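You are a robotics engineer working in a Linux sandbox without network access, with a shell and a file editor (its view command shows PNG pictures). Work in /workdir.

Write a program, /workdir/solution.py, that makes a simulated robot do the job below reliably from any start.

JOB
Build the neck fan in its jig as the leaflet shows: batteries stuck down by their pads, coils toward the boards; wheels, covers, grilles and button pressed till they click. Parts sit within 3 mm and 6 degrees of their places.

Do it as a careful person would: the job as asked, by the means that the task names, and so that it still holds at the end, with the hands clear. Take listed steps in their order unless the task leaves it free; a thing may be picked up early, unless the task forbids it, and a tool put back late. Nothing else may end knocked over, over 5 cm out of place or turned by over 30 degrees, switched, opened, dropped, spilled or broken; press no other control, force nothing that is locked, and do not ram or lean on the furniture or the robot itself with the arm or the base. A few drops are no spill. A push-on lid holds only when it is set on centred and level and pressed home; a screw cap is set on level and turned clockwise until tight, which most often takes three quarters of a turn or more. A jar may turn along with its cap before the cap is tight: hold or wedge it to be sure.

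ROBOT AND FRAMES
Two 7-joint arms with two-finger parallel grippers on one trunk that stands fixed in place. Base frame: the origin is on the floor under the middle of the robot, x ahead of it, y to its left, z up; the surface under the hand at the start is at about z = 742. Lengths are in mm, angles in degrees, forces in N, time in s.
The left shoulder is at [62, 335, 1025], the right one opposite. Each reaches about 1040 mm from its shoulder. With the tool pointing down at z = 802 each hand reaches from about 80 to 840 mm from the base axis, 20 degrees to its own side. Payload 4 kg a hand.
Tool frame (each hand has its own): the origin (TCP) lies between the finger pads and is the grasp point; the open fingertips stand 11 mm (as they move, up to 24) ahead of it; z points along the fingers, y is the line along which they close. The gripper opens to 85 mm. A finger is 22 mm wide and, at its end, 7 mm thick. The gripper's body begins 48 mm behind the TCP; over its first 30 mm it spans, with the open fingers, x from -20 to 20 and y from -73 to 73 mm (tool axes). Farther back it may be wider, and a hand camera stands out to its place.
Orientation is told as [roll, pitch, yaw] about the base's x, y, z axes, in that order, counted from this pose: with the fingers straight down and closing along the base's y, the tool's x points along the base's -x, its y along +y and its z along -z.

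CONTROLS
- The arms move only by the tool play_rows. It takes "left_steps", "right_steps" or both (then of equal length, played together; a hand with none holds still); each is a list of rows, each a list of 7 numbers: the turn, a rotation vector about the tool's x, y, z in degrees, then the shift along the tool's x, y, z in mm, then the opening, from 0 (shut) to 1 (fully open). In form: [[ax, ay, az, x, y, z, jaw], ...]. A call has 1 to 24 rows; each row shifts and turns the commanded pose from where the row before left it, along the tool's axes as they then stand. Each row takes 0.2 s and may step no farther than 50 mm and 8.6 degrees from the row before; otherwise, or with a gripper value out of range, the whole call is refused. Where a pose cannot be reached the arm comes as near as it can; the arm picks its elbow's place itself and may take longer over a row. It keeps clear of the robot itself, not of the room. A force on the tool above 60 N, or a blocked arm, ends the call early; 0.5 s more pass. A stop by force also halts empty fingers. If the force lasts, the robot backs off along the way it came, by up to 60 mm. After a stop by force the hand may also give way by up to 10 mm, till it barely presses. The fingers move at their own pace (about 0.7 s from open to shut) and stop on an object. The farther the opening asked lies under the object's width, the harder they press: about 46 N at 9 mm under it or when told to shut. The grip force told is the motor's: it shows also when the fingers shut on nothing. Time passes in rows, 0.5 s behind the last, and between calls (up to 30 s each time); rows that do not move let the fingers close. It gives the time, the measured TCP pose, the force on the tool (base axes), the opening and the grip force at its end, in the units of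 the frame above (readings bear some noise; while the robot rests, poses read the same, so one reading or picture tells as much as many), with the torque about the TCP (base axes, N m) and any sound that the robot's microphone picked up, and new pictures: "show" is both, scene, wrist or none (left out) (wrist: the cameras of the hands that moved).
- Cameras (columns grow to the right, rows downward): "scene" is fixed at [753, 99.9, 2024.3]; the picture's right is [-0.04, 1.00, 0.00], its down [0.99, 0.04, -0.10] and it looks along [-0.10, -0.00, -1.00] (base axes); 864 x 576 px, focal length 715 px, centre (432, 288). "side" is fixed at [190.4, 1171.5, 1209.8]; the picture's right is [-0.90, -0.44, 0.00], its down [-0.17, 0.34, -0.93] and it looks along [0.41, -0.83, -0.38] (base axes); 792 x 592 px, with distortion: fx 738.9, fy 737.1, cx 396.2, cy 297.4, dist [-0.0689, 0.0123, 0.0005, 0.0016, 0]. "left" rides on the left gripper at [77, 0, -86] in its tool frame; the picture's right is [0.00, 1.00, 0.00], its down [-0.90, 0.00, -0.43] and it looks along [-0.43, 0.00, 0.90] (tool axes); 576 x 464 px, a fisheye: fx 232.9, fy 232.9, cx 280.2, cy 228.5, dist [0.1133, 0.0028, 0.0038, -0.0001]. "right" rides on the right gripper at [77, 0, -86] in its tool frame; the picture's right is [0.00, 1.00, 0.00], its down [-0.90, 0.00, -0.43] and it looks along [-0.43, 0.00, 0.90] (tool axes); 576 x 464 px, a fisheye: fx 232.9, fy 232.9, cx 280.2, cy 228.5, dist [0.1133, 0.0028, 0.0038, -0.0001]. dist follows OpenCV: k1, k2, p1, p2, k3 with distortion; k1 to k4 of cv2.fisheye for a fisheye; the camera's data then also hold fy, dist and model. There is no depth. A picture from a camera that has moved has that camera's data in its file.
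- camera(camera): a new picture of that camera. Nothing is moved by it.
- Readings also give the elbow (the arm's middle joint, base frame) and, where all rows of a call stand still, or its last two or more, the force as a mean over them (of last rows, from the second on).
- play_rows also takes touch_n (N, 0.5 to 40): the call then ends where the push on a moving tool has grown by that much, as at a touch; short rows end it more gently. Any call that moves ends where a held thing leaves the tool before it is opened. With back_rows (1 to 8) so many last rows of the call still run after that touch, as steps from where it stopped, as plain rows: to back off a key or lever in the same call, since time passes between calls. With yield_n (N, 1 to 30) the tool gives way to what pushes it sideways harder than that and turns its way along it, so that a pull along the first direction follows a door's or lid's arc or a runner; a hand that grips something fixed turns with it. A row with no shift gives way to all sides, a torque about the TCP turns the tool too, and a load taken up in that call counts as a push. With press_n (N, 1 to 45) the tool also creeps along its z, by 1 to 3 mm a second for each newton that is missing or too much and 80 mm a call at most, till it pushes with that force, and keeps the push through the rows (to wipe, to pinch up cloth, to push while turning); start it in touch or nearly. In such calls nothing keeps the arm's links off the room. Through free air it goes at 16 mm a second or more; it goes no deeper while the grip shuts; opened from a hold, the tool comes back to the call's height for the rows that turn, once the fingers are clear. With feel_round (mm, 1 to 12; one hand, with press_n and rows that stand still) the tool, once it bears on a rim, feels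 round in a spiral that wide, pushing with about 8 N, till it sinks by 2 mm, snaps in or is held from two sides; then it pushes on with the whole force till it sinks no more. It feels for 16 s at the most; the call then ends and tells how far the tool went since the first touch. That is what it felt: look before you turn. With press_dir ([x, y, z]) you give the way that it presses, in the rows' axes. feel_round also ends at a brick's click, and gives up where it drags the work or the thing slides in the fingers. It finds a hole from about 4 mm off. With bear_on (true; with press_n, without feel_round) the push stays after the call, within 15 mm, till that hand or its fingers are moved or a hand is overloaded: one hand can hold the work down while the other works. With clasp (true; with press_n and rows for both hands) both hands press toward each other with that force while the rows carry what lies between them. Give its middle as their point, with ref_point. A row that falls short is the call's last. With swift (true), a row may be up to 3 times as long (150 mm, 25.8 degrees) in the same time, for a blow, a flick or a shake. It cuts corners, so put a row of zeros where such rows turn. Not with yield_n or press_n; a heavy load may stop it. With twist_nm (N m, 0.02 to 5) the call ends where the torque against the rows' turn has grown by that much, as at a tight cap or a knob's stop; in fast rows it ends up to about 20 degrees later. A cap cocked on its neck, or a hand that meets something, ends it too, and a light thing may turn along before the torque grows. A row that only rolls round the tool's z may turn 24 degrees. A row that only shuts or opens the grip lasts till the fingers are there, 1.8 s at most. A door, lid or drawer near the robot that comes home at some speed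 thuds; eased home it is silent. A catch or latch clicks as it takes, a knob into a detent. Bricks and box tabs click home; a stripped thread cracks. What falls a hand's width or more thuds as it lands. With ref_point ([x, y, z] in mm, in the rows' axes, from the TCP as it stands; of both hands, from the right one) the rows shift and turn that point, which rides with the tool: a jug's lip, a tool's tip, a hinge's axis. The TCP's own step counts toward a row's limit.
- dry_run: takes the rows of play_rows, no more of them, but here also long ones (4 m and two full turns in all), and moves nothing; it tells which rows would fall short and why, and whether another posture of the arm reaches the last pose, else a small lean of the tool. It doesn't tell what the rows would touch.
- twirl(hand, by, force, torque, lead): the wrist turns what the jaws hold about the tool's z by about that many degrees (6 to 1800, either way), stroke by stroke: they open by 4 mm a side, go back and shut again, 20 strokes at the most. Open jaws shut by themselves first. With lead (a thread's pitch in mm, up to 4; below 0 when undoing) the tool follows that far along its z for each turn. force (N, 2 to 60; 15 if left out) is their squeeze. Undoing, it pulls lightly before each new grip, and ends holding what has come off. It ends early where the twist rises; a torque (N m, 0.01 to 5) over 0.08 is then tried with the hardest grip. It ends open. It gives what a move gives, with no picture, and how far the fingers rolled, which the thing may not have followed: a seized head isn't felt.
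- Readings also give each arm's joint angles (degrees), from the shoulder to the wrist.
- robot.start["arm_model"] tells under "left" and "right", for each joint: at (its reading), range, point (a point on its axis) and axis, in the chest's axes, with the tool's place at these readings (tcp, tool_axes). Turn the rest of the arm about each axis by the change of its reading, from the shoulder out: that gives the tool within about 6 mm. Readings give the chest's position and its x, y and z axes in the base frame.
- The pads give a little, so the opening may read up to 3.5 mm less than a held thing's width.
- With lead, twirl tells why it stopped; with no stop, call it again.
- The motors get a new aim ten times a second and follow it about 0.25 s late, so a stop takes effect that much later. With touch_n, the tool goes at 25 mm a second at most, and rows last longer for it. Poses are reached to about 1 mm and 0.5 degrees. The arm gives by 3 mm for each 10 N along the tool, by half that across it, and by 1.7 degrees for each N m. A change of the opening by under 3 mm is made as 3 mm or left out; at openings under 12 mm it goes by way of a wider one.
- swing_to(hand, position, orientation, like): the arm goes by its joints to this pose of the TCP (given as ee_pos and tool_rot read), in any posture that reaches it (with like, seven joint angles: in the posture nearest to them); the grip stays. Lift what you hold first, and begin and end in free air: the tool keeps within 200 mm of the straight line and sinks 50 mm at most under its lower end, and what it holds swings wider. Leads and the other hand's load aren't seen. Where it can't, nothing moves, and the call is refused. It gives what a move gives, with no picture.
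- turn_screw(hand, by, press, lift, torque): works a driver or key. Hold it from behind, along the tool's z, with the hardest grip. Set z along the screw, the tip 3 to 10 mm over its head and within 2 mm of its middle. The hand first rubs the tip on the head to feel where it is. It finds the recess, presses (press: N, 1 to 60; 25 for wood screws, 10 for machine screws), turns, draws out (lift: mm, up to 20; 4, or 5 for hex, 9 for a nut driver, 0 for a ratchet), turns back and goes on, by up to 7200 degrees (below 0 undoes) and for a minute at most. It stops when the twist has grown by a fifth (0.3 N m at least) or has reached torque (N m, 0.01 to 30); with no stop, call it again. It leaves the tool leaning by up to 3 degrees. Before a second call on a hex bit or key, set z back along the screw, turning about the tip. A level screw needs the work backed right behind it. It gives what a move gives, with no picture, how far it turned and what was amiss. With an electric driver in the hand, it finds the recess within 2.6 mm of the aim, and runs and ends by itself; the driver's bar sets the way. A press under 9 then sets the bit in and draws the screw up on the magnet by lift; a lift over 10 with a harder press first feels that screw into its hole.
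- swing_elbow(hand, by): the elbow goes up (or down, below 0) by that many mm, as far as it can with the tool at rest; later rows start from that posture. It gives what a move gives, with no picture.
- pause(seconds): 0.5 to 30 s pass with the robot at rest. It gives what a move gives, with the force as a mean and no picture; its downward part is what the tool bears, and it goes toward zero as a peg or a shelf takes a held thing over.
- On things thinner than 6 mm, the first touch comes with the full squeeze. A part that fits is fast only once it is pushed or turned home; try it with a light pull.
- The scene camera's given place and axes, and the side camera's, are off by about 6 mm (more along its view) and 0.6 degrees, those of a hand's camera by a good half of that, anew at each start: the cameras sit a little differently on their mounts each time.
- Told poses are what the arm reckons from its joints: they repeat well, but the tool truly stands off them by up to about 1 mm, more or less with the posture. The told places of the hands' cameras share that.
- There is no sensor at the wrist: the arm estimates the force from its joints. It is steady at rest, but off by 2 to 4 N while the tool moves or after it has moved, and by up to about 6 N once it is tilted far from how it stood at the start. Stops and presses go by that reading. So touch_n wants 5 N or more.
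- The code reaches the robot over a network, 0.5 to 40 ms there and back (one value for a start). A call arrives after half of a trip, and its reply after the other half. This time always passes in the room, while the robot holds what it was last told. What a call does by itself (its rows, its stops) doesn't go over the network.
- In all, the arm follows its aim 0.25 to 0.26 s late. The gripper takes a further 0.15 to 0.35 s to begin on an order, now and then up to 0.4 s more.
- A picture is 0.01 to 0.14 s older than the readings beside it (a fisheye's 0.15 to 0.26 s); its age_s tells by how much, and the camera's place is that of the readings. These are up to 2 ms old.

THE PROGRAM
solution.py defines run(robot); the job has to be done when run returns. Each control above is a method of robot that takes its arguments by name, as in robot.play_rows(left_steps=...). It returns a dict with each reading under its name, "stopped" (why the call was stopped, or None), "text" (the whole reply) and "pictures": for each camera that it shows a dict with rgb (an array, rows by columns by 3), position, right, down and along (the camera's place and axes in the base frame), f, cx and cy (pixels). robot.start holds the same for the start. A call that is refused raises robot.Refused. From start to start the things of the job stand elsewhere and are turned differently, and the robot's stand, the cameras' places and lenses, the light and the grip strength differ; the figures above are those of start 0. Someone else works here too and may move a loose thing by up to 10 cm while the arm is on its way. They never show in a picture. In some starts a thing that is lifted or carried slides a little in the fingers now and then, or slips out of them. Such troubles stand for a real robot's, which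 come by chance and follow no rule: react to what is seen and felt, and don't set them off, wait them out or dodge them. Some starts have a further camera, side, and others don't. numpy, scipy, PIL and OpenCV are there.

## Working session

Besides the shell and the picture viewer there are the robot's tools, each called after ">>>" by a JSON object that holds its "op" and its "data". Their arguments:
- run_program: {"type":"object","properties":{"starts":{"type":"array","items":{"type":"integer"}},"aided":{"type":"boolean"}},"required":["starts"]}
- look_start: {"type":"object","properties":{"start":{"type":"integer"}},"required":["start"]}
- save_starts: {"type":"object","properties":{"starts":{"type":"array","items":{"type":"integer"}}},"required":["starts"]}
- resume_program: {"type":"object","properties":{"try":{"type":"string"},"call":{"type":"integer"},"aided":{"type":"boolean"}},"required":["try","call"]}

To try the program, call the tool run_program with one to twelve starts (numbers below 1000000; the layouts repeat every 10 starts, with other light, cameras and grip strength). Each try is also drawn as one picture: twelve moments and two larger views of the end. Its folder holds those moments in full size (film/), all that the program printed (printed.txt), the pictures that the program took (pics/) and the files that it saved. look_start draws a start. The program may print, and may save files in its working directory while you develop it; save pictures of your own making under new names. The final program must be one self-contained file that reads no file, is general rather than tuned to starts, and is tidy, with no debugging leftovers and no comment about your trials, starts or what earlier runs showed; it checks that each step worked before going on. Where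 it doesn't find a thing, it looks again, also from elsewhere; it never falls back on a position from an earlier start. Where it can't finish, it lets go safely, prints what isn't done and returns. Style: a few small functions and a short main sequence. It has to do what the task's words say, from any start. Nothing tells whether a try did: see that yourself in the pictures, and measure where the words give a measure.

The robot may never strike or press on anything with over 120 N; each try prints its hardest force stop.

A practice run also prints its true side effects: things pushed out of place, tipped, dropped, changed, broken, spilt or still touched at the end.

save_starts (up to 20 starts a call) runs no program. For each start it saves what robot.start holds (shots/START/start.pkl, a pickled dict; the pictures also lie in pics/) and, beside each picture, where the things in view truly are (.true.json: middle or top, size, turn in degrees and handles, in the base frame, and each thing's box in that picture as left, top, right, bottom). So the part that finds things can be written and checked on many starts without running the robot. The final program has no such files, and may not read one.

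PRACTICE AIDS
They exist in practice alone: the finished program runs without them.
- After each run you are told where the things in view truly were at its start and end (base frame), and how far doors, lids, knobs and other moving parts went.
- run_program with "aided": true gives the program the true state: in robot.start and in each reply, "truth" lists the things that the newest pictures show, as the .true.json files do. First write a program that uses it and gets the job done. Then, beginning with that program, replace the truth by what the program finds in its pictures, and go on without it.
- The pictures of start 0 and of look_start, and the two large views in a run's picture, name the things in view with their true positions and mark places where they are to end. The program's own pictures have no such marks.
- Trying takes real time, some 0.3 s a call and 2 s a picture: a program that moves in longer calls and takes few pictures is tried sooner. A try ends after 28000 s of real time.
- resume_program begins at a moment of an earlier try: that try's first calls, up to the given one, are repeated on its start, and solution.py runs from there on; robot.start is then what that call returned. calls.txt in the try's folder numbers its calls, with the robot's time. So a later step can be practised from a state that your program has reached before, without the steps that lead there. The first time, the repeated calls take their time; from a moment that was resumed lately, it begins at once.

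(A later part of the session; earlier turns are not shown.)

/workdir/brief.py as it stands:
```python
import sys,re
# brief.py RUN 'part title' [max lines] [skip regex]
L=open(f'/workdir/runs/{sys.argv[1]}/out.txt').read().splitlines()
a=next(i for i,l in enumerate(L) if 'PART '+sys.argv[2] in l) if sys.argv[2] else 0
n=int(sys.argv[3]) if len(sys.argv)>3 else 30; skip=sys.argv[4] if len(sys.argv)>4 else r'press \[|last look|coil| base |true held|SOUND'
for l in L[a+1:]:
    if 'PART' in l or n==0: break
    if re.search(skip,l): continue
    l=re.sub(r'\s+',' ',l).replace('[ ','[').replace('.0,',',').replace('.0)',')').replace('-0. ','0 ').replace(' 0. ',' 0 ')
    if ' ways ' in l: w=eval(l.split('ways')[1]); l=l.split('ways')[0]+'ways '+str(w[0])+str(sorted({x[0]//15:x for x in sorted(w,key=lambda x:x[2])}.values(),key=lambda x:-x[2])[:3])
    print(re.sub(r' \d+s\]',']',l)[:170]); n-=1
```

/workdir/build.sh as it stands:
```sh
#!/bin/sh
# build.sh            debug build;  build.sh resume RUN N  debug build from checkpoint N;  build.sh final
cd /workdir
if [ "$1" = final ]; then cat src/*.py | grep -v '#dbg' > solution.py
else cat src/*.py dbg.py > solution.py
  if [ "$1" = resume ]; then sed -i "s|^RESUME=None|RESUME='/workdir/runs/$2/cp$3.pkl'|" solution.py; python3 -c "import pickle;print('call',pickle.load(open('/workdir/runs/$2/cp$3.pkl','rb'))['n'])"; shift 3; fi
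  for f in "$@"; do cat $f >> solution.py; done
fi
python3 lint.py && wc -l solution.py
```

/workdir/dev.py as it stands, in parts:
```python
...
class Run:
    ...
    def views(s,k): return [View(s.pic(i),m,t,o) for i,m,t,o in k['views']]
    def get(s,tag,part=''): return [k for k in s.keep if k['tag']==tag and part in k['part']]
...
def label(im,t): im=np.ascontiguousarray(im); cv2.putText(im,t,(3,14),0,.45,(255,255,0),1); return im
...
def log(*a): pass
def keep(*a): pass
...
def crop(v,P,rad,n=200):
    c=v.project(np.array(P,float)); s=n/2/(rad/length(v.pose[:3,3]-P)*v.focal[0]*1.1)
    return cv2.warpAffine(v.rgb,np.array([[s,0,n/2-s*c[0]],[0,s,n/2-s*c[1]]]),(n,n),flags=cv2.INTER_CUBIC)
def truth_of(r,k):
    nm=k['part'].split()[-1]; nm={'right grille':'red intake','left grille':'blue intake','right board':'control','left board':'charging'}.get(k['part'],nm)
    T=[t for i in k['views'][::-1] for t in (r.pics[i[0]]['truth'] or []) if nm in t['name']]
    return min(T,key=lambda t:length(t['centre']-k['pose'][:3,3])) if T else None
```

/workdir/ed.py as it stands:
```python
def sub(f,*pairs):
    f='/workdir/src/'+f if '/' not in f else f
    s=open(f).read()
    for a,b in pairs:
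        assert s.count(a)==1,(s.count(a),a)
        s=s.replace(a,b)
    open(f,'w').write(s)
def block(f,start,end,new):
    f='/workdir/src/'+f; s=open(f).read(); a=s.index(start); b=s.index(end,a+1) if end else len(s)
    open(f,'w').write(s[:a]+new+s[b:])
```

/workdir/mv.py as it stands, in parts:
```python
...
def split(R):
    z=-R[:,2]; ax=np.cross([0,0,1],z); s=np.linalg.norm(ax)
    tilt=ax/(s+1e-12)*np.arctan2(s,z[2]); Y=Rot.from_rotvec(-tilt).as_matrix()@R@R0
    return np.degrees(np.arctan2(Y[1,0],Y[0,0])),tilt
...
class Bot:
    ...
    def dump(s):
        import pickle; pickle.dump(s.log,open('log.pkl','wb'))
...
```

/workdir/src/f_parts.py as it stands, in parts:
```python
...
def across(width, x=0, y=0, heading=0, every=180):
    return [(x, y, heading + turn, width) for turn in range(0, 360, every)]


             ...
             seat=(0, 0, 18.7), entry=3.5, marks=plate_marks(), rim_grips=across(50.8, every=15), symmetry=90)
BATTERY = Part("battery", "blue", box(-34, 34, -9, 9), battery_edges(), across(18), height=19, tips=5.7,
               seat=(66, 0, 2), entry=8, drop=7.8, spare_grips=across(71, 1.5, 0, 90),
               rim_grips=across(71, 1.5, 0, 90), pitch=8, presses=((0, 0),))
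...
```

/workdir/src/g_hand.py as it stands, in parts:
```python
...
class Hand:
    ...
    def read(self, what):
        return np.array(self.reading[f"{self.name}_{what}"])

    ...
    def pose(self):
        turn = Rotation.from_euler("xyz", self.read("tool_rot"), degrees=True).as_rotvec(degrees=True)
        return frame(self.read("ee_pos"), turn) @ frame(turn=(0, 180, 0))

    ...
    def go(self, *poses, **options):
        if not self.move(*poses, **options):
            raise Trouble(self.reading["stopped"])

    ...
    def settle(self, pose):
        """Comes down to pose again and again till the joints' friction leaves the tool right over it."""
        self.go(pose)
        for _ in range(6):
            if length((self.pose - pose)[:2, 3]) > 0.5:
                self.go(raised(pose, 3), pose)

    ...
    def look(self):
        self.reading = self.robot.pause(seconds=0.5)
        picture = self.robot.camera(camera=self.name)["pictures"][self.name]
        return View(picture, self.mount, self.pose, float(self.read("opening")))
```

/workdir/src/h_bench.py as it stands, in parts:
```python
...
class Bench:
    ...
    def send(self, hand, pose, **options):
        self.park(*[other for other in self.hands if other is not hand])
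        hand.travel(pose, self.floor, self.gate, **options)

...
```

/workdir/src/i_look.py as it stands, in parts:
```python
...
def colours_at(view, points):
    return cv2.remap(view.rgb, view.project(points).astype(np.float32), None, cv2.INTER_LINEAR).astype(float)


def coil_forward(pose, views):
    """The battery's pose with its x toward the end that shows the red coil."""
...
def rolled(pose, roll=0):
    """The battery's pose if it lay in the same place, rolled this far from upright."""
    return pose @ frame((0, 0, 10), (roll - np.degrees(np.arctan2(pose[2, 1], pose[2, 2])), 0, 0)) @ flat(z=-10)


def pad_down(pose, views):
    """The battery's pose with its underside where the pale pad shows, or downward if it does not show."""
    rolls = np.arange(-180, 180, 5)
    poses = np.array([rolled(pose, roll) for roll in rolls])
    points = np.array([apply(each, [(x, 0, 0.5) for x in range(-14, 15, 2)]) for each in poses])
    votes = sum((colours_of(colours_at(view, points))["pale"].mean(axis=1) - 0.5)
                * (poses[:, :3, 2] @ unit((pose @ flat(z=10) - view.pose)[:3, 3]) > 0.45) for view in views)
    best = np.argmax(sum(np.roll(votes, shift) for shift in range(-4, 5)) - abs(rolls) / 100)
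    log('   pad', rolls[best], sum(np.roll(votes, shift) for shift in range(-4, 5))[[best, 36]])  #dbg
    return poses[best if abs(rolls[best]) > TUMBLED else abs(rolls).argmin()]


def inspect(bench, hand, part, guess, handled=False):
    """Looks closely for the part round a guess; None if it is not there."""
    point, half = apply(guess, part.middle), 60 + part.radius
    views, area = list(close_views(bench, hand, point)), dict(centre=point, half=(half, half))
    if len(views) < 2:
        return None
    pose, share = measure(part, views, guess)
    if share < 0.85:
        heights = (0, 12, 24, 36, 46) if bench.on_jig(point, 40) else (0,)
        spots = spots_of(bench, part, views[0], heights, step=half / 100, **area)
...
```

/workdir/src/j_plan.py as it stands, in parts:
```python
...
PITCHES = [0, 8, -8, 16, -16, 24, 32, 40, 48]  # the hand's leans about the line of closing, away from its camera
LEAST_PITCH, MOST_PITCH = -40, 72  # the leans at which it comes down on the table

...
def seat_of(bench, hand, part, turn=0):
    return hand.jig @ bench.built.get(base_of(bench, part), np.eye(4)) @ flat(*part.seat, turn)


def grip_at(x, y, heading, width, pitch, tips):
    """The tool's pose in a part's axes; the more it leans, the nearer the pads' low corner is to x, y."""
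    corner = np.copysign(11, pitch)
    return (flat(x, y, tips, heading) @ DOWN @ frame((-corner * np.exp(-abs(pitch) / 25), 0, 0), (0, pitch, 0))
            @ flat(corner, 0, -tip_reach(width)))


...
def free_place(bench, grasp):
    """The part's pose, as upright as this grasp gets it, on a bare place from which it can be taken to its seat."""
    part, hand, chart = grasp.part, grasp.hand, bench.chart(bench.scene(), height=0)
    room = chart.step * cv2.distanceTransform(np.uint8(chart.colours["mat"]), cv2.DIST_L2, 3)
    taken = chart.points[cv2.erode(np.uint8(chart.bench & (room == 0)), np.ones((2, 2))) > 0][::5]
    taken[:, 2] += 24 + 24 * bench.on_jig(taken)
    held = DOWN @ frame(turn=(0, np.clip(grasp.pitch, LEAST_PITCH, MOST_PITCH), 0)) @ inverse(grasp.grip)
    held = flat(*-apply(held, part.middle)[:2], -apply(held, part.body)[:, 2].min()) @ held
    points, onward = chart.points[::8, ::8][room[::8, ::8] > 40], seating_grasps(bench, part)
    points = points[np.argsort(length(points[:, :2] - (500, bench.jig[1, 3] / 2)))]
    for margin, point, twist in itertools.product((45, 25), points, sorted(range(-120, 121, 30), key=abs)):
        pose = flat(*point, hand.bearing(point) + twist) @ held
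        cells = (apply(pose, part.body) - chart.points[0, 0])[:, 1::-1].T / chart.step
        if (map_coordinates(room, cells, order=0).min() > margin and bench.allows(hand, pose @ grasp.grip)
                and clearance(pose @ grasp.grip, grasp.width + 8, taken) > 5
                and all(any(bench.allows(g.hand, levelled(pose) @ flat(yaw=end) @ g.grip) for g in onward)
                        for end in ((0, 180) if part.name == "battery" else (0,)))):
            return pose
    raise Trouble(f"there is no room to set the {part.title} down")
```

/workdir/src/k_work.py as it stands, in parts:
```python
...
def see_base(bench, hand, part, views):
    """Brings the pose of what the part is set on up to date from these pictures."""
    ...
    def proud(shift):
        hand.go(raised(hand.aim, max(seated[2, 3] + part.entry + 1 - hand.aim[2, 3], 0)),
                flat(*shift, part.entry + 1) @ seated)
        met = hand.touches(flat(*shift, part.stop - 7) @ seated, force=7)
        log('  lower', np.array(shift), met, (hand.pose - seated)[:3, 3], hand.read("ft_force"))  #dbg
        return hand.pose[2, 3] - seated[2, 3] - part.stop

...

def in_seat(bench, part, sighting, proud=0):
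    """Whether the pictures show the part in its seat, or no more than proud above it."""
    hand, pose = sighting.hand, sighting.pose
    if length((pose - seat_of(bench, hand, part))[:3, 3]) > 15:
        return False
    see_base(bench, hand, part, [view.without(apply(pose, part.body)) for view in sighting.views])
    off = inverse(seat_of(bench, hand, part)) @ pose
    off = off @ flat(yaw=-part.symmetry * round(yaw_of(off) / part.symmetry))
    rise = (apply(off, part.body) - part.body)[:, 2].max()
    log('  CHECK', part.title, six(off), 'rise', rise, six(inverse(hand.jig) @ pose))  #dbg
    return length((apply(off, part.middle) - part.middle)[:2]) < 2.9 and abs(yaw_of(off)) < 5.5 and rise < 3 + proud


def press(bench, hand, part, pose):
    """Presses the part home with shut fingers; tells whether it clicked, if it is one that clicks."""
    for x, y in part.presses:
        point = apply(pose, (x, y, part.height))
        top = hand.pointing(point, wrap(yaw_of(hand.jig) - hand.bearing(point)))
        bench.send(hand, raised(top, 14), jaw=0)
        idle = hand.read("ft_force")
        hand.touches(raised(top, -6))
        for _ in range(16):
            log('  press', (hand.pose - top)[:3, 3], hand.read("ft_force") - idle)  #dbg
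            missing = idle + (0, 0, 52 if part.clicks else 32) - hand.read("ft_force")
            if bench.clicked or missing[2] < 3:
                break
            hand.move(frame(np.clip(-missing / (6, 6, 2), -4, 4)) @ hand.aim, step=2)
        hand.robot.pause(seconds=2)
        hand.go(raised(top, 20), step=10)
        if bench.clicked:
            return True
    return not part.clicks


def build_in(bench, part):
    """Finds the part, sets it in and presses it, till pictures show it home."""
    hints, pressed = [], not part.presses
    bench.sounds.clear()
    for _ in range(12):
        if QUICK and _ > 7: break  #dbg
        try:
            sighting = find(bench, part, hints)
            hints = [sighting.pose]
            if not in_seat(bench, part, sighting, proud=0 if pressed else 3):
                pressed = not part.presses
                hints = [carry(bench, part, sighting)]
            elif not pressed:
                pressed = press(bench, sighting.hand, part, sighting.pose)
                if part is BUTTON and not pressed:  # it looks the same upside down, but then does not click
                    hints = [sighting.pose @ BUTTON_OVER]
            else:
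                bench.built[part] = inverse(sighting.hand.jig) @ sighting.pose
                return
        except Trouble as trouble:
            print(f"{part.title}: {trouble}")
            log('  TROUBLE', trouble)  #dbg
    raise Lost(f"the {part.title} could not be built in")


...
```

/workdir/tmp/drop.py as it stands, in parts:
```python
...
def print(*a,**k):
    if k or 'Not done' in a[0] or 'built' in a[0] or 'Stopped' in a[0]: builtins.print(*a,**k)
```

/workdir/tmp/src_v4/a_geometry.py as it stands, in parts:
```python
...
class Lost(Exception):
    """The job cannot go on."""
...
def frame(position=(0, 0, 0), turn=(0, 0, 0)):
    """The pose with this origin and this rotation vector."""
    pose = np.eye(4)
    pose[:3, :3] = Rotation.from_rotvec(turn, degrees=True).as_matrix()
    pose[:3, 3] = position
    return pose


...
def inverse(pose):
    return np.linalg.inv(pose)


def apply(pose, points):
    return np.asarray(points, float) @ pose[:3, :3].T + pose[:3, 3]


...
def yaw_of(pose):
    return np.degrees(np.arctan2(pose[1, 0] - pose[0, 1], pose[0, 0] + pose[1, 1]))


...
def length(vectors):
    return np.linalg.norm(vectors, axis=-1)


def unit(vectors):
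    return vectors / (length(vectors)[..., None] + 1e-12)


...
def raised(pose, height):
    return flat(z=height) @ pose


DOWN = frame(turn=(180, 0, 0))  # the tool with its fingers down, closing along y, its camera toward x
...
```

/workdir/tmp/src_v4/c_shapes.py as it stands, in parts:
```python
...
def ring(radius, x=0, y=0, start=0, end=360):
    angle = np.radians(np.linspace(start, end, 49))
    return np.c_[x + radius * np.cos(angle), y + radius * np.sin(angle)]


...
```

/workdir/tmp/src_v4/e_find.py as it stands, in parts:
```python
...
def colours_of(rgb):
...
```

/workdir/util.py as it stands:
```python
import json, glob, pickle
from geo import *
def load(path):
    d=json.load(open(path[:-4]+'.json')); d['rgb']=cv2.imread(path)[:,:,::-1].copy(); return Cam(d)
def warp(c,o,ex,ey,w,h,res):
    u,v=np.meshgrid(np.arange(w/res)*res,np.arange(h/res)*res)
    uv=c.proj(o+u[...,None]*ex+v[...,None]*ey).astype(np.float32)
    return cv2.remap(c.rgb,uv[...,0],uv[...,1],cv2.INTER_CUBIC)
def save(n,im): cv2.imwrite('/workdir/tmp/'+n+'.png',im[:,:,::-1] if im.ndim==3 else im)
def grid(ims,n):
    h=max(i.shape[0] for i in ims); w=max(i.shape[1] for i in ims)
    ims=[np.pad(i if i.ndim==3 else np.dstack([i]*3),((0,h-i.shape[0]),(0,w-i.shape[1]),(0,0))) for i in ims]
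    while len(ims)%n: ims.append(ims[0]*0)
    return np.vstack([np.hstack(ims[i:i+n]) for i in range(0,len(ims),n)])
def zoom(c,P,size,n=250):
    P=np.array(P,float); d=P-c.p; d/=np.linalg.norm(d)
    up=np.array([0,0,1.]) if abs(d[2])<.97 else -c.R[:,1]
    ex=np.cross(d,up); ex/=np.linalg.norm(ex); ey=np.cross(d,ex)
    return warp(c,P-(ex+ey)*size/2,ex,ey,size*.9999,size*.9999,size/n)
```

```bash
cd /workdir && S='press \[|last look|coil| base |true held|SOUND|spots|TROUBLE|ways|any way'; python3 brief.py 029_start28 'right battery' 16 "$S"; echo; python3 brief.py 029_start28 'left battery' 45 "$S"; echo; python3 brief.py 029_start29 'left battery' 36 "$S"; grep -h "CHECK right board" runs/029*/out.txt | cut -c1-110
```

```text
[731] seen right battery right [836.42 -305.68 0.1 0 0. -14.7 ] 1.0
[731] pad 0 [0. 0.]
[731] grasp right turn None pitch 16 cost 46.0 64.93 [1.83 775.04 768.04 -4.55 -15.34 -16.53]
[742] grip 18.0 41.9 [0.06 0.46 -0.09 0.07 0.1 0.09] [0.3 1.9 -0.5]
[746] set down [504. -44. 738.85 0 0 152.79] [0.01 0.87 -0.25] [41.9 46.1 0.6 97. 26.7 34. -90.8]
[757] seen right battery right [503.55 -43.87 0 0 0 152.6 ] 1.0
[757] pad 0 [0. 0.]
[757] grasp right turn 0 pitch 0 cost 1.49 3.73 [32.83 527.83 768.54 0 0 119.77]
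[766] grip 18.0 41.9 [-0.14 0.23 0.44 0.2 -0.1 -0.03] [0.5 0.8 -0.4]
[771] held [-0.12 0.4 0 0 0.7 -0.09 0 -0.01] 0.93
[788] seen right battery left [628.04 67.78 13.64 0 0. 5.97] 1.0
[788] pad 0 [0. 0.]
[788] CHECK right battery [-2.87 0.74 -0.12 0 -0.01 0.2 ] rise -0.12 [-18.31 -74.11 2.52 0 0 0.24]
[788] grasp left turn None pitch 0 cost 56.0 173.47 [-24.78 625.65 779.48 0 0 30.75]
[801] grip 13.9 24.6 [-0.17 0.06 -10.45 0.1 -0.1 0.02] [-0.6 -0.5 3.7]
[802] STOP stopped in row 3 (left hand): the held thing left the tool; the commanded pose is now the measured one

[926] seen left battery left [627.79 68.22 13.89 0 0. 5.71] 1.0
[926] pad 0 [0. 0.]
[926] grasp left turn None pitch 0 cost 56.0 165.4 [-24.75 625.24 779.73 0 0 30.46]
[938] grip 12.8 19.3 [0.36 0.17 -11.18 -0.1 -0.2 0.02] [0.3 0.6 3.9]
[939] STOP stopped in row 3 (left hand): the held thing left the tool; the commanded pose is now the measured one
[948] seen left battery left [627.9 68.31 13.56 0 0. 5.86] 1.0
[948] pad 0 [0. 0.]
[948] grasp left turn None pitch 0 cost 56.0 169.57 [-24.74 625.29 779.4 0 0 30.6 ]
[960] STOP stopped in row 1 (left hand): the held thing left the tool; the commanded pose is now the measured one
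[969] seen left battery left [628.07 68.35 13.94 0 0. 5.9 ] 1.0
[969] pad 0 [0. 0.]
[969] grasp left turn None pitch 0 cost 56.0 170.83 [-24.73 625.43 779.78 0 0 30.63]
[982] grip 12.8 22.0 [-0.08 -0.06 -11.15 0 0.1 -0.1 ] [-1.5 1. 3.3]
[983] STOP stopped in row 3 (left hand): the held thing left the tool; the commanded pose is now the measured one
[992] seen left battery left [627.95 68.28 13.87 0 0. 5.94] 1.0
[992] pad 0 [0. 0.]
[992] grasp left turn None pitch 0 cost 56.0 168.68 [-24.74 625.35 779.71 0 0 30.68]
[1004] grip 12.8 19.7 [-0.08 -0.09 -11.2 -0.1 0 -0.03] [0.1 0 2.8]
[1005] STOP stopped in row 3 (left hand): the held thing left the tool; the commanded pose is now the measured one
[1014] seen left battery left [627.8 68.37 13.66 0 0. 5.97] 1.0
[1014] pad 0 [0. 0.]
[1014] grasp left turn None pitch 0 cost 56.0 173.57 [-24.74 625.17 779.5 0 0 30.71]
[1026] grip 12.8 25.6 [0.31 0.02 -11.31 0.1 -0.1 0.15] [0.3 -0.2 3.1]
[1027] STOP stopped in row 3 (left hand): the held thing left the tool; the commanded pose is now the measured one
[1036] seen left battery left [628.01 68.48 13.94 0 0. 5.77] 1.0
[1036] pad 0 [0. 0.]
[1036] grasp left turn None pitch 0 cost 56.0 176.55 [-24.72 625.32 779.77 0 0 30.5 ]
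[1049] grip 12.8 19.4 [0.01 0.04 -11.13 -0.2 0.1 0.02] [-0.2 1.1 2.6]
[1050] STOP stopped in row 3 (left hand): the held thing left the tool; the commanded pose is now the measured one
[1059] seen left battery left [627.57 68.36 14.12 0 0 5.74] 1.0
[1059] pad 0 [0. 0.]
[1059] grasp left turn None pitch 0 cost 56.0 172.6 [-24.75 624.98 779.96 0 0 30.49]
[1072] grip 14.4 25.2 [0.28 -0.06 -9.76 0 0.1 -0.26] [0. -1.1 1.1]
[1073] STOP stopped in row 3 (left hand): the held thing left the tool; the commanded pose is now the measured one
[1082] seen left battery left [627.77 68.25 13.65 0 0. 6.02] 1.0
[1082] pad 0 [0. 0.]
[1082] grasp left turn None pitch 0 cost 56.0 168.6 [-24.75 625.2 779.49 0 0 30.77]
[1094] grip 17.6 42.1 [0.39 0.59 -7.42 -0.1 0.2 0.04] [1.4 0.1 1. ]
[1097] set down [504. -44. 738.85 0 0. -10.11] [1.01 -0.53 9.24] [27.4 55. -25. 75. 25.4 55.1 -47.4]
[1099] LOST the left battery could not be built in

[743] seen left battery right [539.9 -275.62 0.49 0 0 134.47] 1.0
[743] pad 0 [0. 0.]
[743] grasp right turn None pitch 0 cost 46.0 46.48 [6.46 482.98 767.73 0 0 -52. ]
[754] grip 17.9 43.2 [-0.4 -0.33 -0.16 0.2 -0.3 -0.08] [0.8 0.3 -0.9]
[758] FORCED DROP [-176.72 -115.67 75.55]
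[768] seen left battery right [495.99 -57.37 -1.16 0 0 -131.41] 0.8
[780] pad 165 [29.5 0 ]
[780] grasp right turn None pitch 125.0 cost 0 126.86 [32.43 511.66 760.76 -38.44 -11.08 106.16]
[792] grip 70.9 41.7 [0.22 -0.24 0.03 0.07 -0.1 0.16] [1.2 1.8 0.9]
[796] set down [432.4 59.56 747.43 53. 0 45.15] [0.21 0.43 11.75] [76.6 80.2 4.3 58.3 52.4 92.7 -143.2]
[807] seen left battery right [414.93 77.35 -0.68 0 0 45.27] 0.8
[819] pad -170 [28.83 0 ]
[819] grasp right turn None pitch 130.0 cost 0 131.19 [49.34 542.02 760.76 -39.9 2.85 85.92]
[831] grip 70.9 41.2 [-0.01 0.25 -0.17 0.18 -0.1 -0.26] [1.4 1.3 2.1]
[834] set down [431.49 -20.58 747.88 -58. 0 41.14] [-0.64 0.64 12.04] [-20.4 102.1 -76.7 70.6 22.1 74.4 102.5]
[845] seen left battery right [447.7 -38.61 -0.7 0 0. 43.01] 0.8
[857] pad 170 [29.5 0 ]
[857] grasp right turn None pitch 130.0 cost 0 131.14 [36.51 486.89 760.76 39.74 4.53 -83.5 ]
[867] grip 70.9 41.1 [0.63 0.35 -0.19 0.3 0 0.24] [-0.3 -1.1 -0.9]
[870] set down [431.93 60.03 747.88 58. 0 45.15] [-0.15 -0.22 11.3 ] [90. 83.9 36.3 59.7 24.1 80.8 -128.9]
[881] seen left battery right [414.71 77.02 -0.79 0 0 44.97] 0.8
[893] pad -170 [29.5 0 ]
[893] grasp right turn None pitch 130.0 cost 0 131.17 [49.31 541.66 760.76 -39.89 3.03 85.65]
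[903] grip 70.9 41.8 [-0.04 -0.18 0.38 -0.09 0.2 0.13] [1.9 0.5 1.5]
[906] set down [431.49 -20.58 747.88 -58. 0 41.14] [-0.73 -0.01 11.65] [-20.1 100.6 -74.3 70.7 19.7 73.8 104.1]
[917] seen left battery right [433.36 -23.19 0.39 0 0 41.15] 1.0
[929] pad 65 [1.1 0 ]
[929] grasp right turn None pitch -17.0 cost 0 18.41 [38.86 484.88 760.35 47.96 1.95 92.31]
[940] grip 70.9 41.0 [0.32 0.49 -0.01 0.06 -0.1 0.11] [-0.9 -1.3 -2.4]
[943] set down [440. 68. 740.25 0 0 16.33] [0.94 0.25 0.52] [44.5 60.2 -20.2 68.7 32.8 68.5 33.4]
[954] seen left battery right [441.2 66.87 0.09 0 0. 16.56] 1.0
[954] pad 0 [0. 0.]
[954] grasp left turn 0 pitch 0 cost 0.32 0.88 [-34.62 463.19 770.03 0 0 51.18]
[966] seen left battery left [441.37 67.89 1.15 0 0 16.73] 1.0
[966] pad 0 [0. 0.]
[974] grip 18.9 42.7 [0.26 -0.17 -0.81 0.1 -0.1 -0.1 ] [-1.2 1.5 1.9]
[869 1492s]   CHECK right board [-0.09  0.14  0.47 -0.    0.01  0.23] rise 0.48 [ 40.82 -71.85  10.63  -0.    
[1199 2082s]   CHECK right board [ 0.03  1.08 -9.72 -0.   -0.02  0.15] rise -9.72 [ 42.56 -70.36   0.97   0.  
[1076 1973s]   CHECK right board [ 0.01  0.18  0.56 -0.   -0.01  0.83] rise 0.56 [ 41.35 -72.96  10.62   0.   
[930 1599s]   CHECK right board [ 0.44 -0.01  0.1   0.   -0.01  0.38] rise 0.11 [ 41.1  -72.28   9.89  -0.    
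```

```bash
cd /workdir && S='press \[|last look|coil| base |true held|SOUND|spots|TROUBLE|ways|any way'; python3 brief.py 029_start29 'left battery' 60 "$S" | tail -n +36;  python3 - <<'EOF'
from dev import *
r=Run('029_start29'); ims=[]
for k in r.get('seen','left battery'):
    t=truth_of(r,k); print(k['n'],t['centre'],t['tilt'])
    if k['n']>900: ims+=[label(crop(v,apply(k['pose'],(0,0,10)),42,220),f"{k['n']} {t['tilt']}") for v in r.views(k)]
save('t',grid(ims,6))
r=Run('029_start35'); 
for p in r.pics[200::12]:
    print(p['n'],[(t['centre'],t['yaw']) for t in p['truth'] or [] if 'control' in t['name']],end='; ')
EOF
grep PART runs/029_start35/out.txt | tail -8
```

```text
[974] grip 18.9 42.7 [0.26 -0.17 -0.81 0.1 -0.1 -0.1 ] [-1.2 1.5 1.9]
[978] held [0.07 -0.6 0 0 -0.52 -0.09 -0.01 -0.02] 0.86
[991] seen left battery left [638.08 177.73 15.3 0 0 5.32] 1.0
[991] pad 0 [0. 0.]
[991] CHECK left battery [-0.13 -1.64 -0.01 0 0. 0.15] rise -0.01 [-16.3 73.83 2.79 0 0 -0.03]
[1001] LOST the left battery could not be built in
743 [540.0, -274.0, 750.0] 0
768 [496.0, -58.0, 750.0] 150
807 [416.0, 79.0, 750.0] 150
845 [449.0, -37.0, 750.0] 150
881 [416.0, 79.0, 750.0] 150
917 [435.0, -21.0, 750.0] 30
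954 [443.0, 68.0, 750.0] 30
966 [443.0, 68.0, 750.0] 30
991 [640.0, 177.0, 764.0] 6
915 [([638.0, 89.0, 765.0], -89.0)]; 961 [([638.0, 89.0, 765.0], -89.0)]; 1009 [([638.0, 89.0, 765.0], -89.0)]; 1068 [([638.0, 89.0, 765.0], -89.0)]; 1156 [([638.0, 90.0, 765.0], -85.0)]; 1210 [([638.0, 90.0, 765.0], -85.0)]; 1272 [([638.0, 90.0, 765.0], -85.0)]; 1324 [([638.0, 90.0, 765.0], -84.0)]; 1369 [([638.0, 90.0, 765.0], -85.0)]; 1427 [([637.0, 89.0, 765.0], -85.0)]; 1479 [([637.0, 89.0, 765.0], -85.0)]; 1539 [([637.0, 89.0, 765.0], -85.0)]; [873 1496s] PART right board
[930 1599s] PART left board
[1004 1758s] PART neck band
[1119 1938s] PART right cover
[1176 2037s] PART left cover
[1272 2210s] PART right button
[1354 2351s] PART right grille
[1420 2465s] PART left grille
```

View /workdir/tmp/t.png

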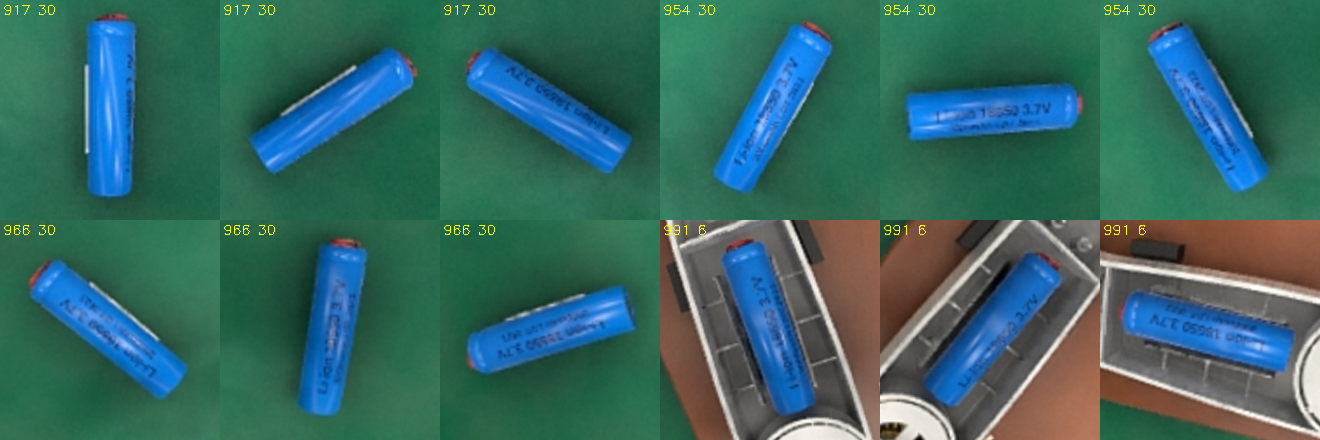

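```bash
cd /workdir && cat > tmp/roll.py <<'EOF'
import sys; sys.path.insert(0,'/workdir')
from dev import *
D=[]
for n in sorted(glob.glob('/workdir/runs/02[1-9]_*')):
    if not glob.glob(n+'/keep.pkl') or '027' in n: continue
    r=Run(n.split('/')[-1]); z=0
    for k in r.get('seen','battery')+r.get('any','battery'):
        t=truth_of(r,k)
        if not t or length(t['centre']-apply(k['pose'],(0,0,10)))>4: continue
        z+=t['tilt']<3
        if t['tilt']>=3 or z%5==0: D.append((n.split('/')[-1],k,t['tilt']))
pickle.dump(D,open('/workdir/tmp/roll.pkl','wb'))
import collections; print(collections.Counter((round(d[2],-1),d[1]['tag']) for d in D))
ims=[]; seen=collections.Counter()
for n,k,t in D[::-1]:
    seen[round(t,-1),n]+=1; seen[round(t,-1)]+=seen[round(t,-1),n]==1
    if seen[round(t,-1),n]>1 or seen[round(t,-1)]>3: continue
    V=Run(n).views(k); P=rolled(coil_forward(k['pose'],V)); th=np.radians(np.arange(-120,121,3)); x=np.arange(-34,34,.5)
    pts=apply(P,np.dstack([x+0*th[:,None],9*np.sin(th)[:,None]+0*x,10+9*np.cos(th)[:,None]+0*x]))
    ims+=[label(colours_at(v,pts).astype(np.uint8),str(t)) for v in V[:3]]
save('t',grid(ims,9))
EOF
python3 tmp/roll.py
```

```text
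Counter({(0, 'seen'): 29, (30, 'seen'): 11, (90, 'seen'): 6, (90, 'any'): 6, (150, 'seen'): 5, (150, 'any'): 5, (10, 'seen'): 3, (0, 'any'): 1, (30, 'any'): 1})
```

View /workdir/tmp/t.png

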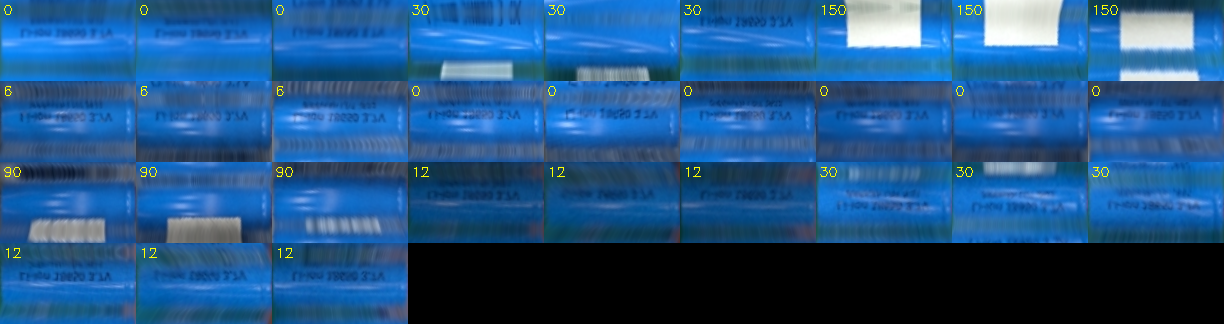

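```bash
cd /workdir && python3 - <<'EOF'
from dev import *
D=pickle.load(open('tmp/roll.pkl','rb')); RR={}
rolls=np.arange(-180,180,10)
def est(pose,views):
    def votes(roll,view):
        at=rolled(pose,roll); eye=unit(apply(inverse(at),view.pose[:3,3])[1:]-(0,10))
        lines=np.array([(y,-9.7) for y in range(-6,7,3)])
        shown=(lines@eye>0)|(abs(lines@(eye[1],-eye[0]))>9.7)
        pts=apply(at,[[(x,y,z+10) for x in range(-14,15,2)] for y,z in lines])
        return shown@(colours_of(colours_at(view,pts))['pale'].mean(axis=1)-.4)
    def text(roll,view):
        at=rolled(pose,roll); eye=unit(apply(inverse(at),view.pose[:3,3])[1:]-(0,10))
        lines=np.array([(-3.4,8.3),(0.3,9)])
        b=colours_at(view,apply(at,[[(x,y,z+10) for x in np.arange(-18,18,.5)] for y,z in lines]))[...,2].mean(axis=1)
        return (1-b[0]/b[1])*((lines@eye).min()>4.5)
    s=np.array([sum(votes(r,v) for v in views) for r in rolls]); t=np.array([np.mean([text(r,v) for v in views]) if abs(r)<=40 else 0 for r in rolls])
    return f"{rolls[s.argmax()]}({s.max():.1f})/{rolls[t.argmax()]}({t.max():.2f})"
import collections; O=collections.defaultdict(list)
for n,k,t in D:
    r=RR.setdefault(n,None) or Run(n); RR[n]=r; V=r.views(k)
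    O[round(t,-1),k['tag']].append(est(coil_forward(k['pose'],V),V))
for k in sorted(O): print(k,*O[k])
EOF
```

```text
(0, 'any') -60(8.5)/0(0.16)
(0, 'seen') 60(1.9)/40(0.19) -20(0.0)/0(0.23) -50(2.3)/0(0.21) 60(1.1)/40(0.19) -20(0.0)/0(0.18) -20(0.0)/40(0.18) -70(3.0)/0(0.19) -70(3.0)/0(0.19) 60(2.0)/0(0.21) -60(1.7)/40(0.18) -60(2.0)/0(0.18) -60(1.9)/0(0.19) -60(2.0)/0(0.18) 70(2.1)/0(0.22) -10(0.0)/0(0.23) -10(0.0)/0(0.21) 70(2.9)/0(0.21) -70(2.2)/0(0.19) 0(0.0)/0(0.19) 50(1.9)/40(0.19) 70(2.6)/0(0.20) 0(0.0)/0(0.16) 60(1.5)/0(0.19) 50(2.0)/40(0.19) -70(2.2)/0(0.19) 50(2.3)/0(0.18) 60(1.8)/0(0.21) -10(0.0)/0(0.17) -10(0.0)/0(0.22)
(10, 'seen') -20(0.0)/0(0.25) -20(0.0)/0(0.25) -80(3.0)/30(0.19)
(30, 'any') 70(-0.5)/30(0.19)
(30, 'seen') -70(2.1)/10(0.13) -70(1.9)/10(0.14) -70(2.1)/10(0.14) -70(2.1)/10(0.14) -70(1.8)/10(0.13) -70(1.2)/10(0.14) -70(1.8)/10(0.13) -70(1.7)/10(0.14) 70(2.8)/30(0.18) -10(0.2)/10(0.15) -90(1.5)/10(0.13)
(90, 'any') 110(15.3)/30(0.15) 100(14.9)/30(0.15) 110(15.3)/30(0.15) 100(14.9)/30(0.15) 100(14.9)/30(0.15) 100(14.8)/30(0.15)
(90, 'seen') 110(8.0)/30(0.14) 110(7.9)/30(0.14) 110(7.8)/30(0.14) 110(8.0)/30(0.14) 110(8.0)/30(0.14) 110(8.0)/30(0.14)
(150, 'any') 150(20.9)/10(0.09) 150(20.5)/10(0.11) -150(19.7)/40(0.07) 150(19.5)/40(0.09) -150(19.1)/40(0.07)
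(150, 'seen') 150(8.9)/10(0.13) 160(8.1)/10(0.14) -150(8.1)/40(0.09) 160(8.5)/10(0.08) -150(8.0)/40(0.09)
```

```bash
cd /workdir && python3 - <<'EOF'
from dev import *
D=pickle.load(open('tmp/roll.pkl','rb')); RR={}
rolls=np.arange(-180,180,10)
def est(pose,views):
    def votes(roll,view):
        at=rolled(pose,roll); eye=unit(apply(inverse(at),view.pose[:3,3])[1:]-(0,10))
        lines=np.array([(y,-9.5) for y in np.linspace(-7.5,7.5,11)])
        shown=(lines@eye>0)|(abs(lines@(eye[1],-eye[0]))>9.7)
        pale=colours_of(colours_at(view,apply(at,[[(x,y,z+10) for x in (-14,-7,0,7,14,-28,-24,24,28)] for y,z in lines])))['pale']
        return shown@((pale[:,:5].mean(axis=1)-.3)*(1-pale[:,5:].mean(axis=1)))
    def text(roll,view):
        at=rolled(pose,roll); eye=unit(apply(inverse(at),view.pose[:3,3])[1:]-(0,10))
        a=np.radians([-25,0,12]); lines=9*np.c_[np.sin(a),np.cos(a)]
        b=colours_at(view,apply(at,[[(x,y,z+10) for x in np.arange(-18,18,.7)] for y,z in lines]))[...,2]
        e=abs(np.diff(b)).mean(axis=1)/b.mean()
        return (e[0]-e[1:].max())*((lines@eye).min()>4.5)*100
    s=np.array([sum(votes(r,v) for v in views) for r in rolls])-abs(rolls)/100; t=np.array([np.mean([text(r,v) for v in views]) if abs(r)<=40 else 0 for r in rolls])
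    return f"{rolls[s.argmax()]}({s.max():.1f})/{rolls[t.argmax()]}({t.max():.1f})"
import collections; O=collections.defaultdict(list)
for n,k,t in D:
    r=RR.setdefault(n,None) or Run(n); RR[n]=r; V=r.views(k)
    O[round(t,-1),k['tag']].append(est(coil_forward(k['pose'],V),V))
for k in sorted(O): print(k,*O[k])
EOF
```

```text
(0, 'any') -60(0.7)/-10(1.1)
(0, 'seen') 0(0.0)/-10(2.1) 0(-0.3)/-10(3.7) 10(-0.1)/-10(2.9) -10(-0.0)/-10(4.2) 0(0.0)/-10(1.6) 0(0.0)/-10(2.7) -20(0.0)/-10(2.3) 0(0.1)/-10(2.1) 10(-0.1)/-10(3.0) -20(-0.1)/-10(2.0) -10(0.2)/-10(2.4) 0(-0.1)/-10(2.3) -10(-0.1)/-10(2.9) 20(0.1)/-10(2.5) -10(-0.4)/-10(2.9) 0(0.0)/-10(2.7) 20(-0.1)/-10(3.1) 10(0.2)/-10(4.6) 0(-0.3)/-10(5.0) -10(-0.0)/-10(2.9) 0(0.0)/-10(3.0) 0(-0.3)/-10(4.5) 0(0.3)/-10(4.2) 0(0.0)/-10(2.8) 0(0.1)/-10(3.0) -10(-0.0)/-10(2.8) 10(-0.1)/-10(4.0) 0(0.0)/-10(2.0) 0(-0.3)/-10(2.4)
(10, 'seen') 0(0.0)/-10(3.5) 0(0.0)/-10(2.5) 0(0.4)/-20(4.0)
(30, 'any') 70(1.9)/30(1.6)
(30, 'seen') -70(1.6)/-40(2.1) -70(1.6)/-40(2.4) -80(2.1)/-40(2.4) -70(1.6)/-40(2.1) -70(1.4)/-40(2.3) -70(0.8)/-40(2.2) -70(1.4)/-40(2.2) -70(1.0)/-40(2.6) 70(4.5)/20(2.1) 0(0.5)/-40(2.9) -80(3.4)/-30(3.0)
(90, 'any') 110(22.6)/-180(0.0) 110(21.3)/0(0.0) 100(21.7)/10(0.0) 110(22.9)/0(0.0) 100(22.8)/-180(0.0) 100(22.7)/-180(0.0)
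(90, 'seen') 110(13.2)/40(0.1) 110(12.1)/10(0.1) 100(12.1)/20(0.1) 110(12.4)/10(0.1) 100(12.0)/10(0.0) 100(11.8)/10(0.1)
(150, 'any') 150(43.4)/0(0.2) 140(44.0)/-10(0.5) -150(43.0)/-40(0.5) 150(44.8)/0(0.3) -150(42.4)/-40(0.5)
(150, 'seen') 150(15.6)/0(1.1) 150(17.8)/-10(0.9) -150(17.0)/-40(0.4) 150(18.0)/0(0.7) -150(16.6)/-40(0.4)
```

```bash
cd /workdir && python3 - <<'EOF'
from ed import *
block('i_look.py','def pad_down','def inspect','''def pad_down(pose, views):
    """The battery's pose, rolled so that its pale pad and its lettering lie where the pictures show them."""
    pad, side = np.c_[np.linspace(-7.5, 7.5, 11), np.full(11, -9.5)], ring(9, start=107, end=70)[[0, 32, 48]]

    def evidence(pose, view):
        def along(lines, xs):
            return colours_at(view, apply(pose, [[(x, y, z + 10) for x in xs] for y, z in lines]))

        eye = unit(apply(inverse(pose), view.pose[:3, 3])[1:] - (0, 10))
        shown = (pad @ eye > 0) | (abs(pad @ (eye[1], -eye[0])) > 9.7)
        on, off = (colours_of(along(pad, xs))["pale"].mean(axis=1) for xs in (range(-14, 15, 7), (-28, -24, 24, 28)))
        grain = abs(np.diff(np.log(along(side, np.arange(-18, 18, 0.7))[..., 2] + 1))).mean(axis=1)
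        return shown @ ((on - 0.3) * (1 - off)) + 150 * (grain[0] - grain[1:].max()) * ((side @ eye).min() > 4.5)

    roll = max(range(-180, 180, 10),
               key=lambda roll: np.mean([evidence(rolled(pose, roll), view) for view in views]) - abs(roll) / 100)
    log('   pad', roll)  #dbg
    return rolled(pose, roll if abs(roll) > 15 else 0)


''')
sub('j_plan.py',('''    held = DOWN @ frame(turn=(0, np.clip(grasp.pitch, LEAST_PITCH, MOST_PITCH), 0)) @ inverse(grasp.grip)
''','''    most = 48 if part.name == "battery" else 72  # at 72 the part is let go over the table, and a battery rolls away
    held = DOWN @ frame(turn=(0, np.clip(grasp.pitch, LEAST_PITCH, most), 0)) @ inverse(grasp.grip)
'''),('LEAST_PITCH, MOST_PITCH = -40, 72  # the leans at which it comes down on the table','LEAST_PITCH = -40  # beyond this its camera meets the table'))
EOF
python3 - <<'EOF'
import dev; from dev import *
D=pickle.load(open('tmp/roll.pkl','rb')); RR={}
import collections; O=collections.defaultdict(list)
for n,k,t in D:
    r=RR.setdefault(n,None) or Run(n); RR[n]=r; V=r.views(k); dev.log=lambda *a: 'pad' in a[0] and O[round(t,-1),k['tag']].append(a[1])
    pad_down(coil_forward(k['pose'],V),V)
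for k in sorted(O): print(k,*O[k])
EOF
cat > tmp/x5.py <<'EOF'
def build_in(bench,part):
    if part is not BATTERY: raise Lost('test over')
    h=bench.hands[0]
    def probe(x,op):
        T=seat_of(bench,h,part)@grip_at(x,0,0,op,0,-2)
        bench.send(h,raised(T,30),jaw=op); h.settle(raised(T,25))
        for z in np.arange(20,3,-1.):
            h.go(raised(T,z))
            if h.pose[2,3]-T[2,3]>z+1.8 or h.read('ft_force')[2]>7: break
        log('probe',x,op,h.read('opening'),(inverse(T)@h.pose)[:3,3],h.read('ft_force')); h.go(raised(T,30))
    bench.send(h,raised(seat_of(bench,h,part)@grip_at(0,0,0,18,0,0),40)); see_base(bench,h,part,[h.look()])
    for op in (18,21):
        for x in (0,-8,-16,-24): probe(x,op)
EOF
./build.sh resume 012_start10 8 tmp/x5.py
```

```text
(0, 'any') 0
(0, 'seen') 0 0 0 0 0 0 0 0 0 0 0 0 0 0 0 0 0 0 0 0 0 0 0 0 0 0 0 0 0
(10, 'seen') 0 0 -10
(30, 'any') 30
(30, 'seen') -30 -30 -30 -20 -30 -30 -30 -30 30 -30 -30
(90, 'any') 110 100 100 100 100 100
(90, 'seen') 110 110 100 110 100 100
(150, 'any') 150 140 -150 150 -150
(150, 'seen') 150 130 -150 150 -150
call 478
1447 solution.py
```

>>> {"op": "resume_program", "data": {"try": "012_start10", "call": 478, "aided": true}}

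```text
start 10: the program ran to its end; ended at 917 s after 133 calls; force stops 0; side effects: none; picture: runs/030_start10/film.png
truly, at the start (base frame, mm): left bare shell middle [642.0, 320.0, 756.0], turned -84.0 degrees; blower motor middle [472.0, 174.0, 751.0], turned 168.0 degrees; window plate middle [697.0, 605.0, 749.0], turned -142.0 degrees; padded battery middle [870.0, -160.0, 754.0], turned 140.0 degrees; charging board middle [853.0, 471.0, 749.0], turned -64.0 degrees; right bare shell middle [710.0, -54.0, 756.0], turned -84.0 degrees; blower motor middle [744.0, -303.0, 751.0], turned 34.0 degrees; window plate middle [596.0, -311.0, 749.0], turned 4.0 degrees; padded battery middle [707.0, -377.0, 754.0], turned 131.0 degrees; control board middle [735.0, -243.0, 749.0], turned -55.0 degrees; neck band middle [575.0, 408.0, 751.0], turned -163.0 degrees; blower wheel middle [594.0, 691.0, 751.0], turned -60.0 degrees; left shell cover middle [352.0, 285.0, 752.0], turned -170.0 degrees; blue intake grille middle [712.0, 412.0, 749.0], turned -76.0 degrees; blower wheel middle [958.0, -305.0, 751.0], turned 148.0 degrees; right shell cover middle [699.0, -154.0, 754.0], turned -89.0 degrees
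truly, at the end (base frame, mm): left bare shell middle [649.0, 201.0, 768.0], turned -84.0 degrees; window plate middle [579.0, 199.0, 781.0], turned -175.0 degrees; padded battery middle [870.0, -160.0, 754.0], turned 140.0 degrees; charging board middle [853.0, 471.0, 749.0], turned -64.0 degrees; right bare shell middle [664.0, 62.0, 768.0], turned -84.0 degrees; window plate middle [596.0, 50.0, 781.0], turned 6.0 degrees; padded battery middle [707.0, -377.0, 754.0], turned 131.0 degrees; control board middle [735.0, -243.0, 749.0], turned -55.0 degrees; neck band middle [575.0, 408.0, 751.0], turned -163.0 degrees; blower wheel middle [579.0, 200.0, 769.0], turned -104.0 degrees; left shell cover middle [352.0, 285.0, 752.0], turned -170.0 degrees; blue intake grille middle [712.0, 412.0, 749.0], turned -76.0 degrees; blower wheel middle [595.0, 50.0, 769.0], turned -138.0 degrees; right shell cover middle [699.0, -154.0, 754.0], turned -89.0 degrees; red intake grille middle [497.0, -150.0, 749.0], turned 117.0 degrees; button cap middle [513.0, -24.0, 750.0], turned -143.0 degrees
Stopped: test over.
Not done: right battery, left battery, right board, left board, neck band, right cover, left cover, right button, right grille, left grille
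```

```bash
cd /workdir && grep -E "probe|base" runs/030_start10/out.txt
```

```text
[481 810s]   base [-0.04  0.58  0.07  0.   -0.   -0.05] 0.97
[496 822s] probe 0 18 17.6 [  0.27   0.36 -10.17] [-2.4 -1.   3.6]
[512 834s] probe -8 18 17.6 [  0.43   0.33 -10.17] [-4.  -0.4  5.8]
[529 847s] probe -16 18 17.6 [  0.09   0.24 -10.27] [-3.9  0.3  5.5]
[546 860s] probe -24 18 17.6 [ -0.52  -0.08 -10.17] [-2.8  0.2  6. ]
[559 870s] probe 0 21 20.0 [  0.26   0.46 -13.08] [-1.6  0.6  4.9]
[574 882s] probe -8 21 20.0 [  0.51   0.54 -11.28] [-1.8 -0.1  6.1]
[590 894s] probe -16 21 20.8 [ 0.09  0.24 -9.98] [-2.7 -0.4  4.3]
[608 908s] probe -24 21 20.8 [  0.26   0.11 -10.08] [-2.9  0.2  5.7]
```

```bash
cd /workdir && python3 - <<'EOF'
from ed import *
sub('f_parts.py',('across(18), height=19, tips=5.7,','across(18, x=-18), height=19, tips=6,'),('drop=7.8','drop=2.8'))
sub('k_work.py',('''def in_seat(bench, part, sighting, proud=0):
    """Whether the pictures show the part in its seat, or no more than proud above it."""''','''def in_seat(bench, part, sighting, pressed):
    """Whether the pictures show the part in its seat; till it is pressed it may stand a little proud."""'''),
('''    return length((apply(off, part.middle) - part.middle)[:2]) < 2.9 and abs(yaw_of(off)) < 5.5 and rise < 3 + proud
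''','''    aside, proud = (2.8, 3) if not part.presses else (4, 3) if pressed else (2.4, 6)
    return length((apply(off, part.middle) - part.middle)[:2]) < aside and abs(yaw_of(off)) < 5.5 and rise < proud
'''),('proud=0 if pressed else 3)','pressed)'),('range(12):','range(16):'),('_ > 7','_ > 9'))
EOF
./build.sh
```

```text
1435 solution.py
```

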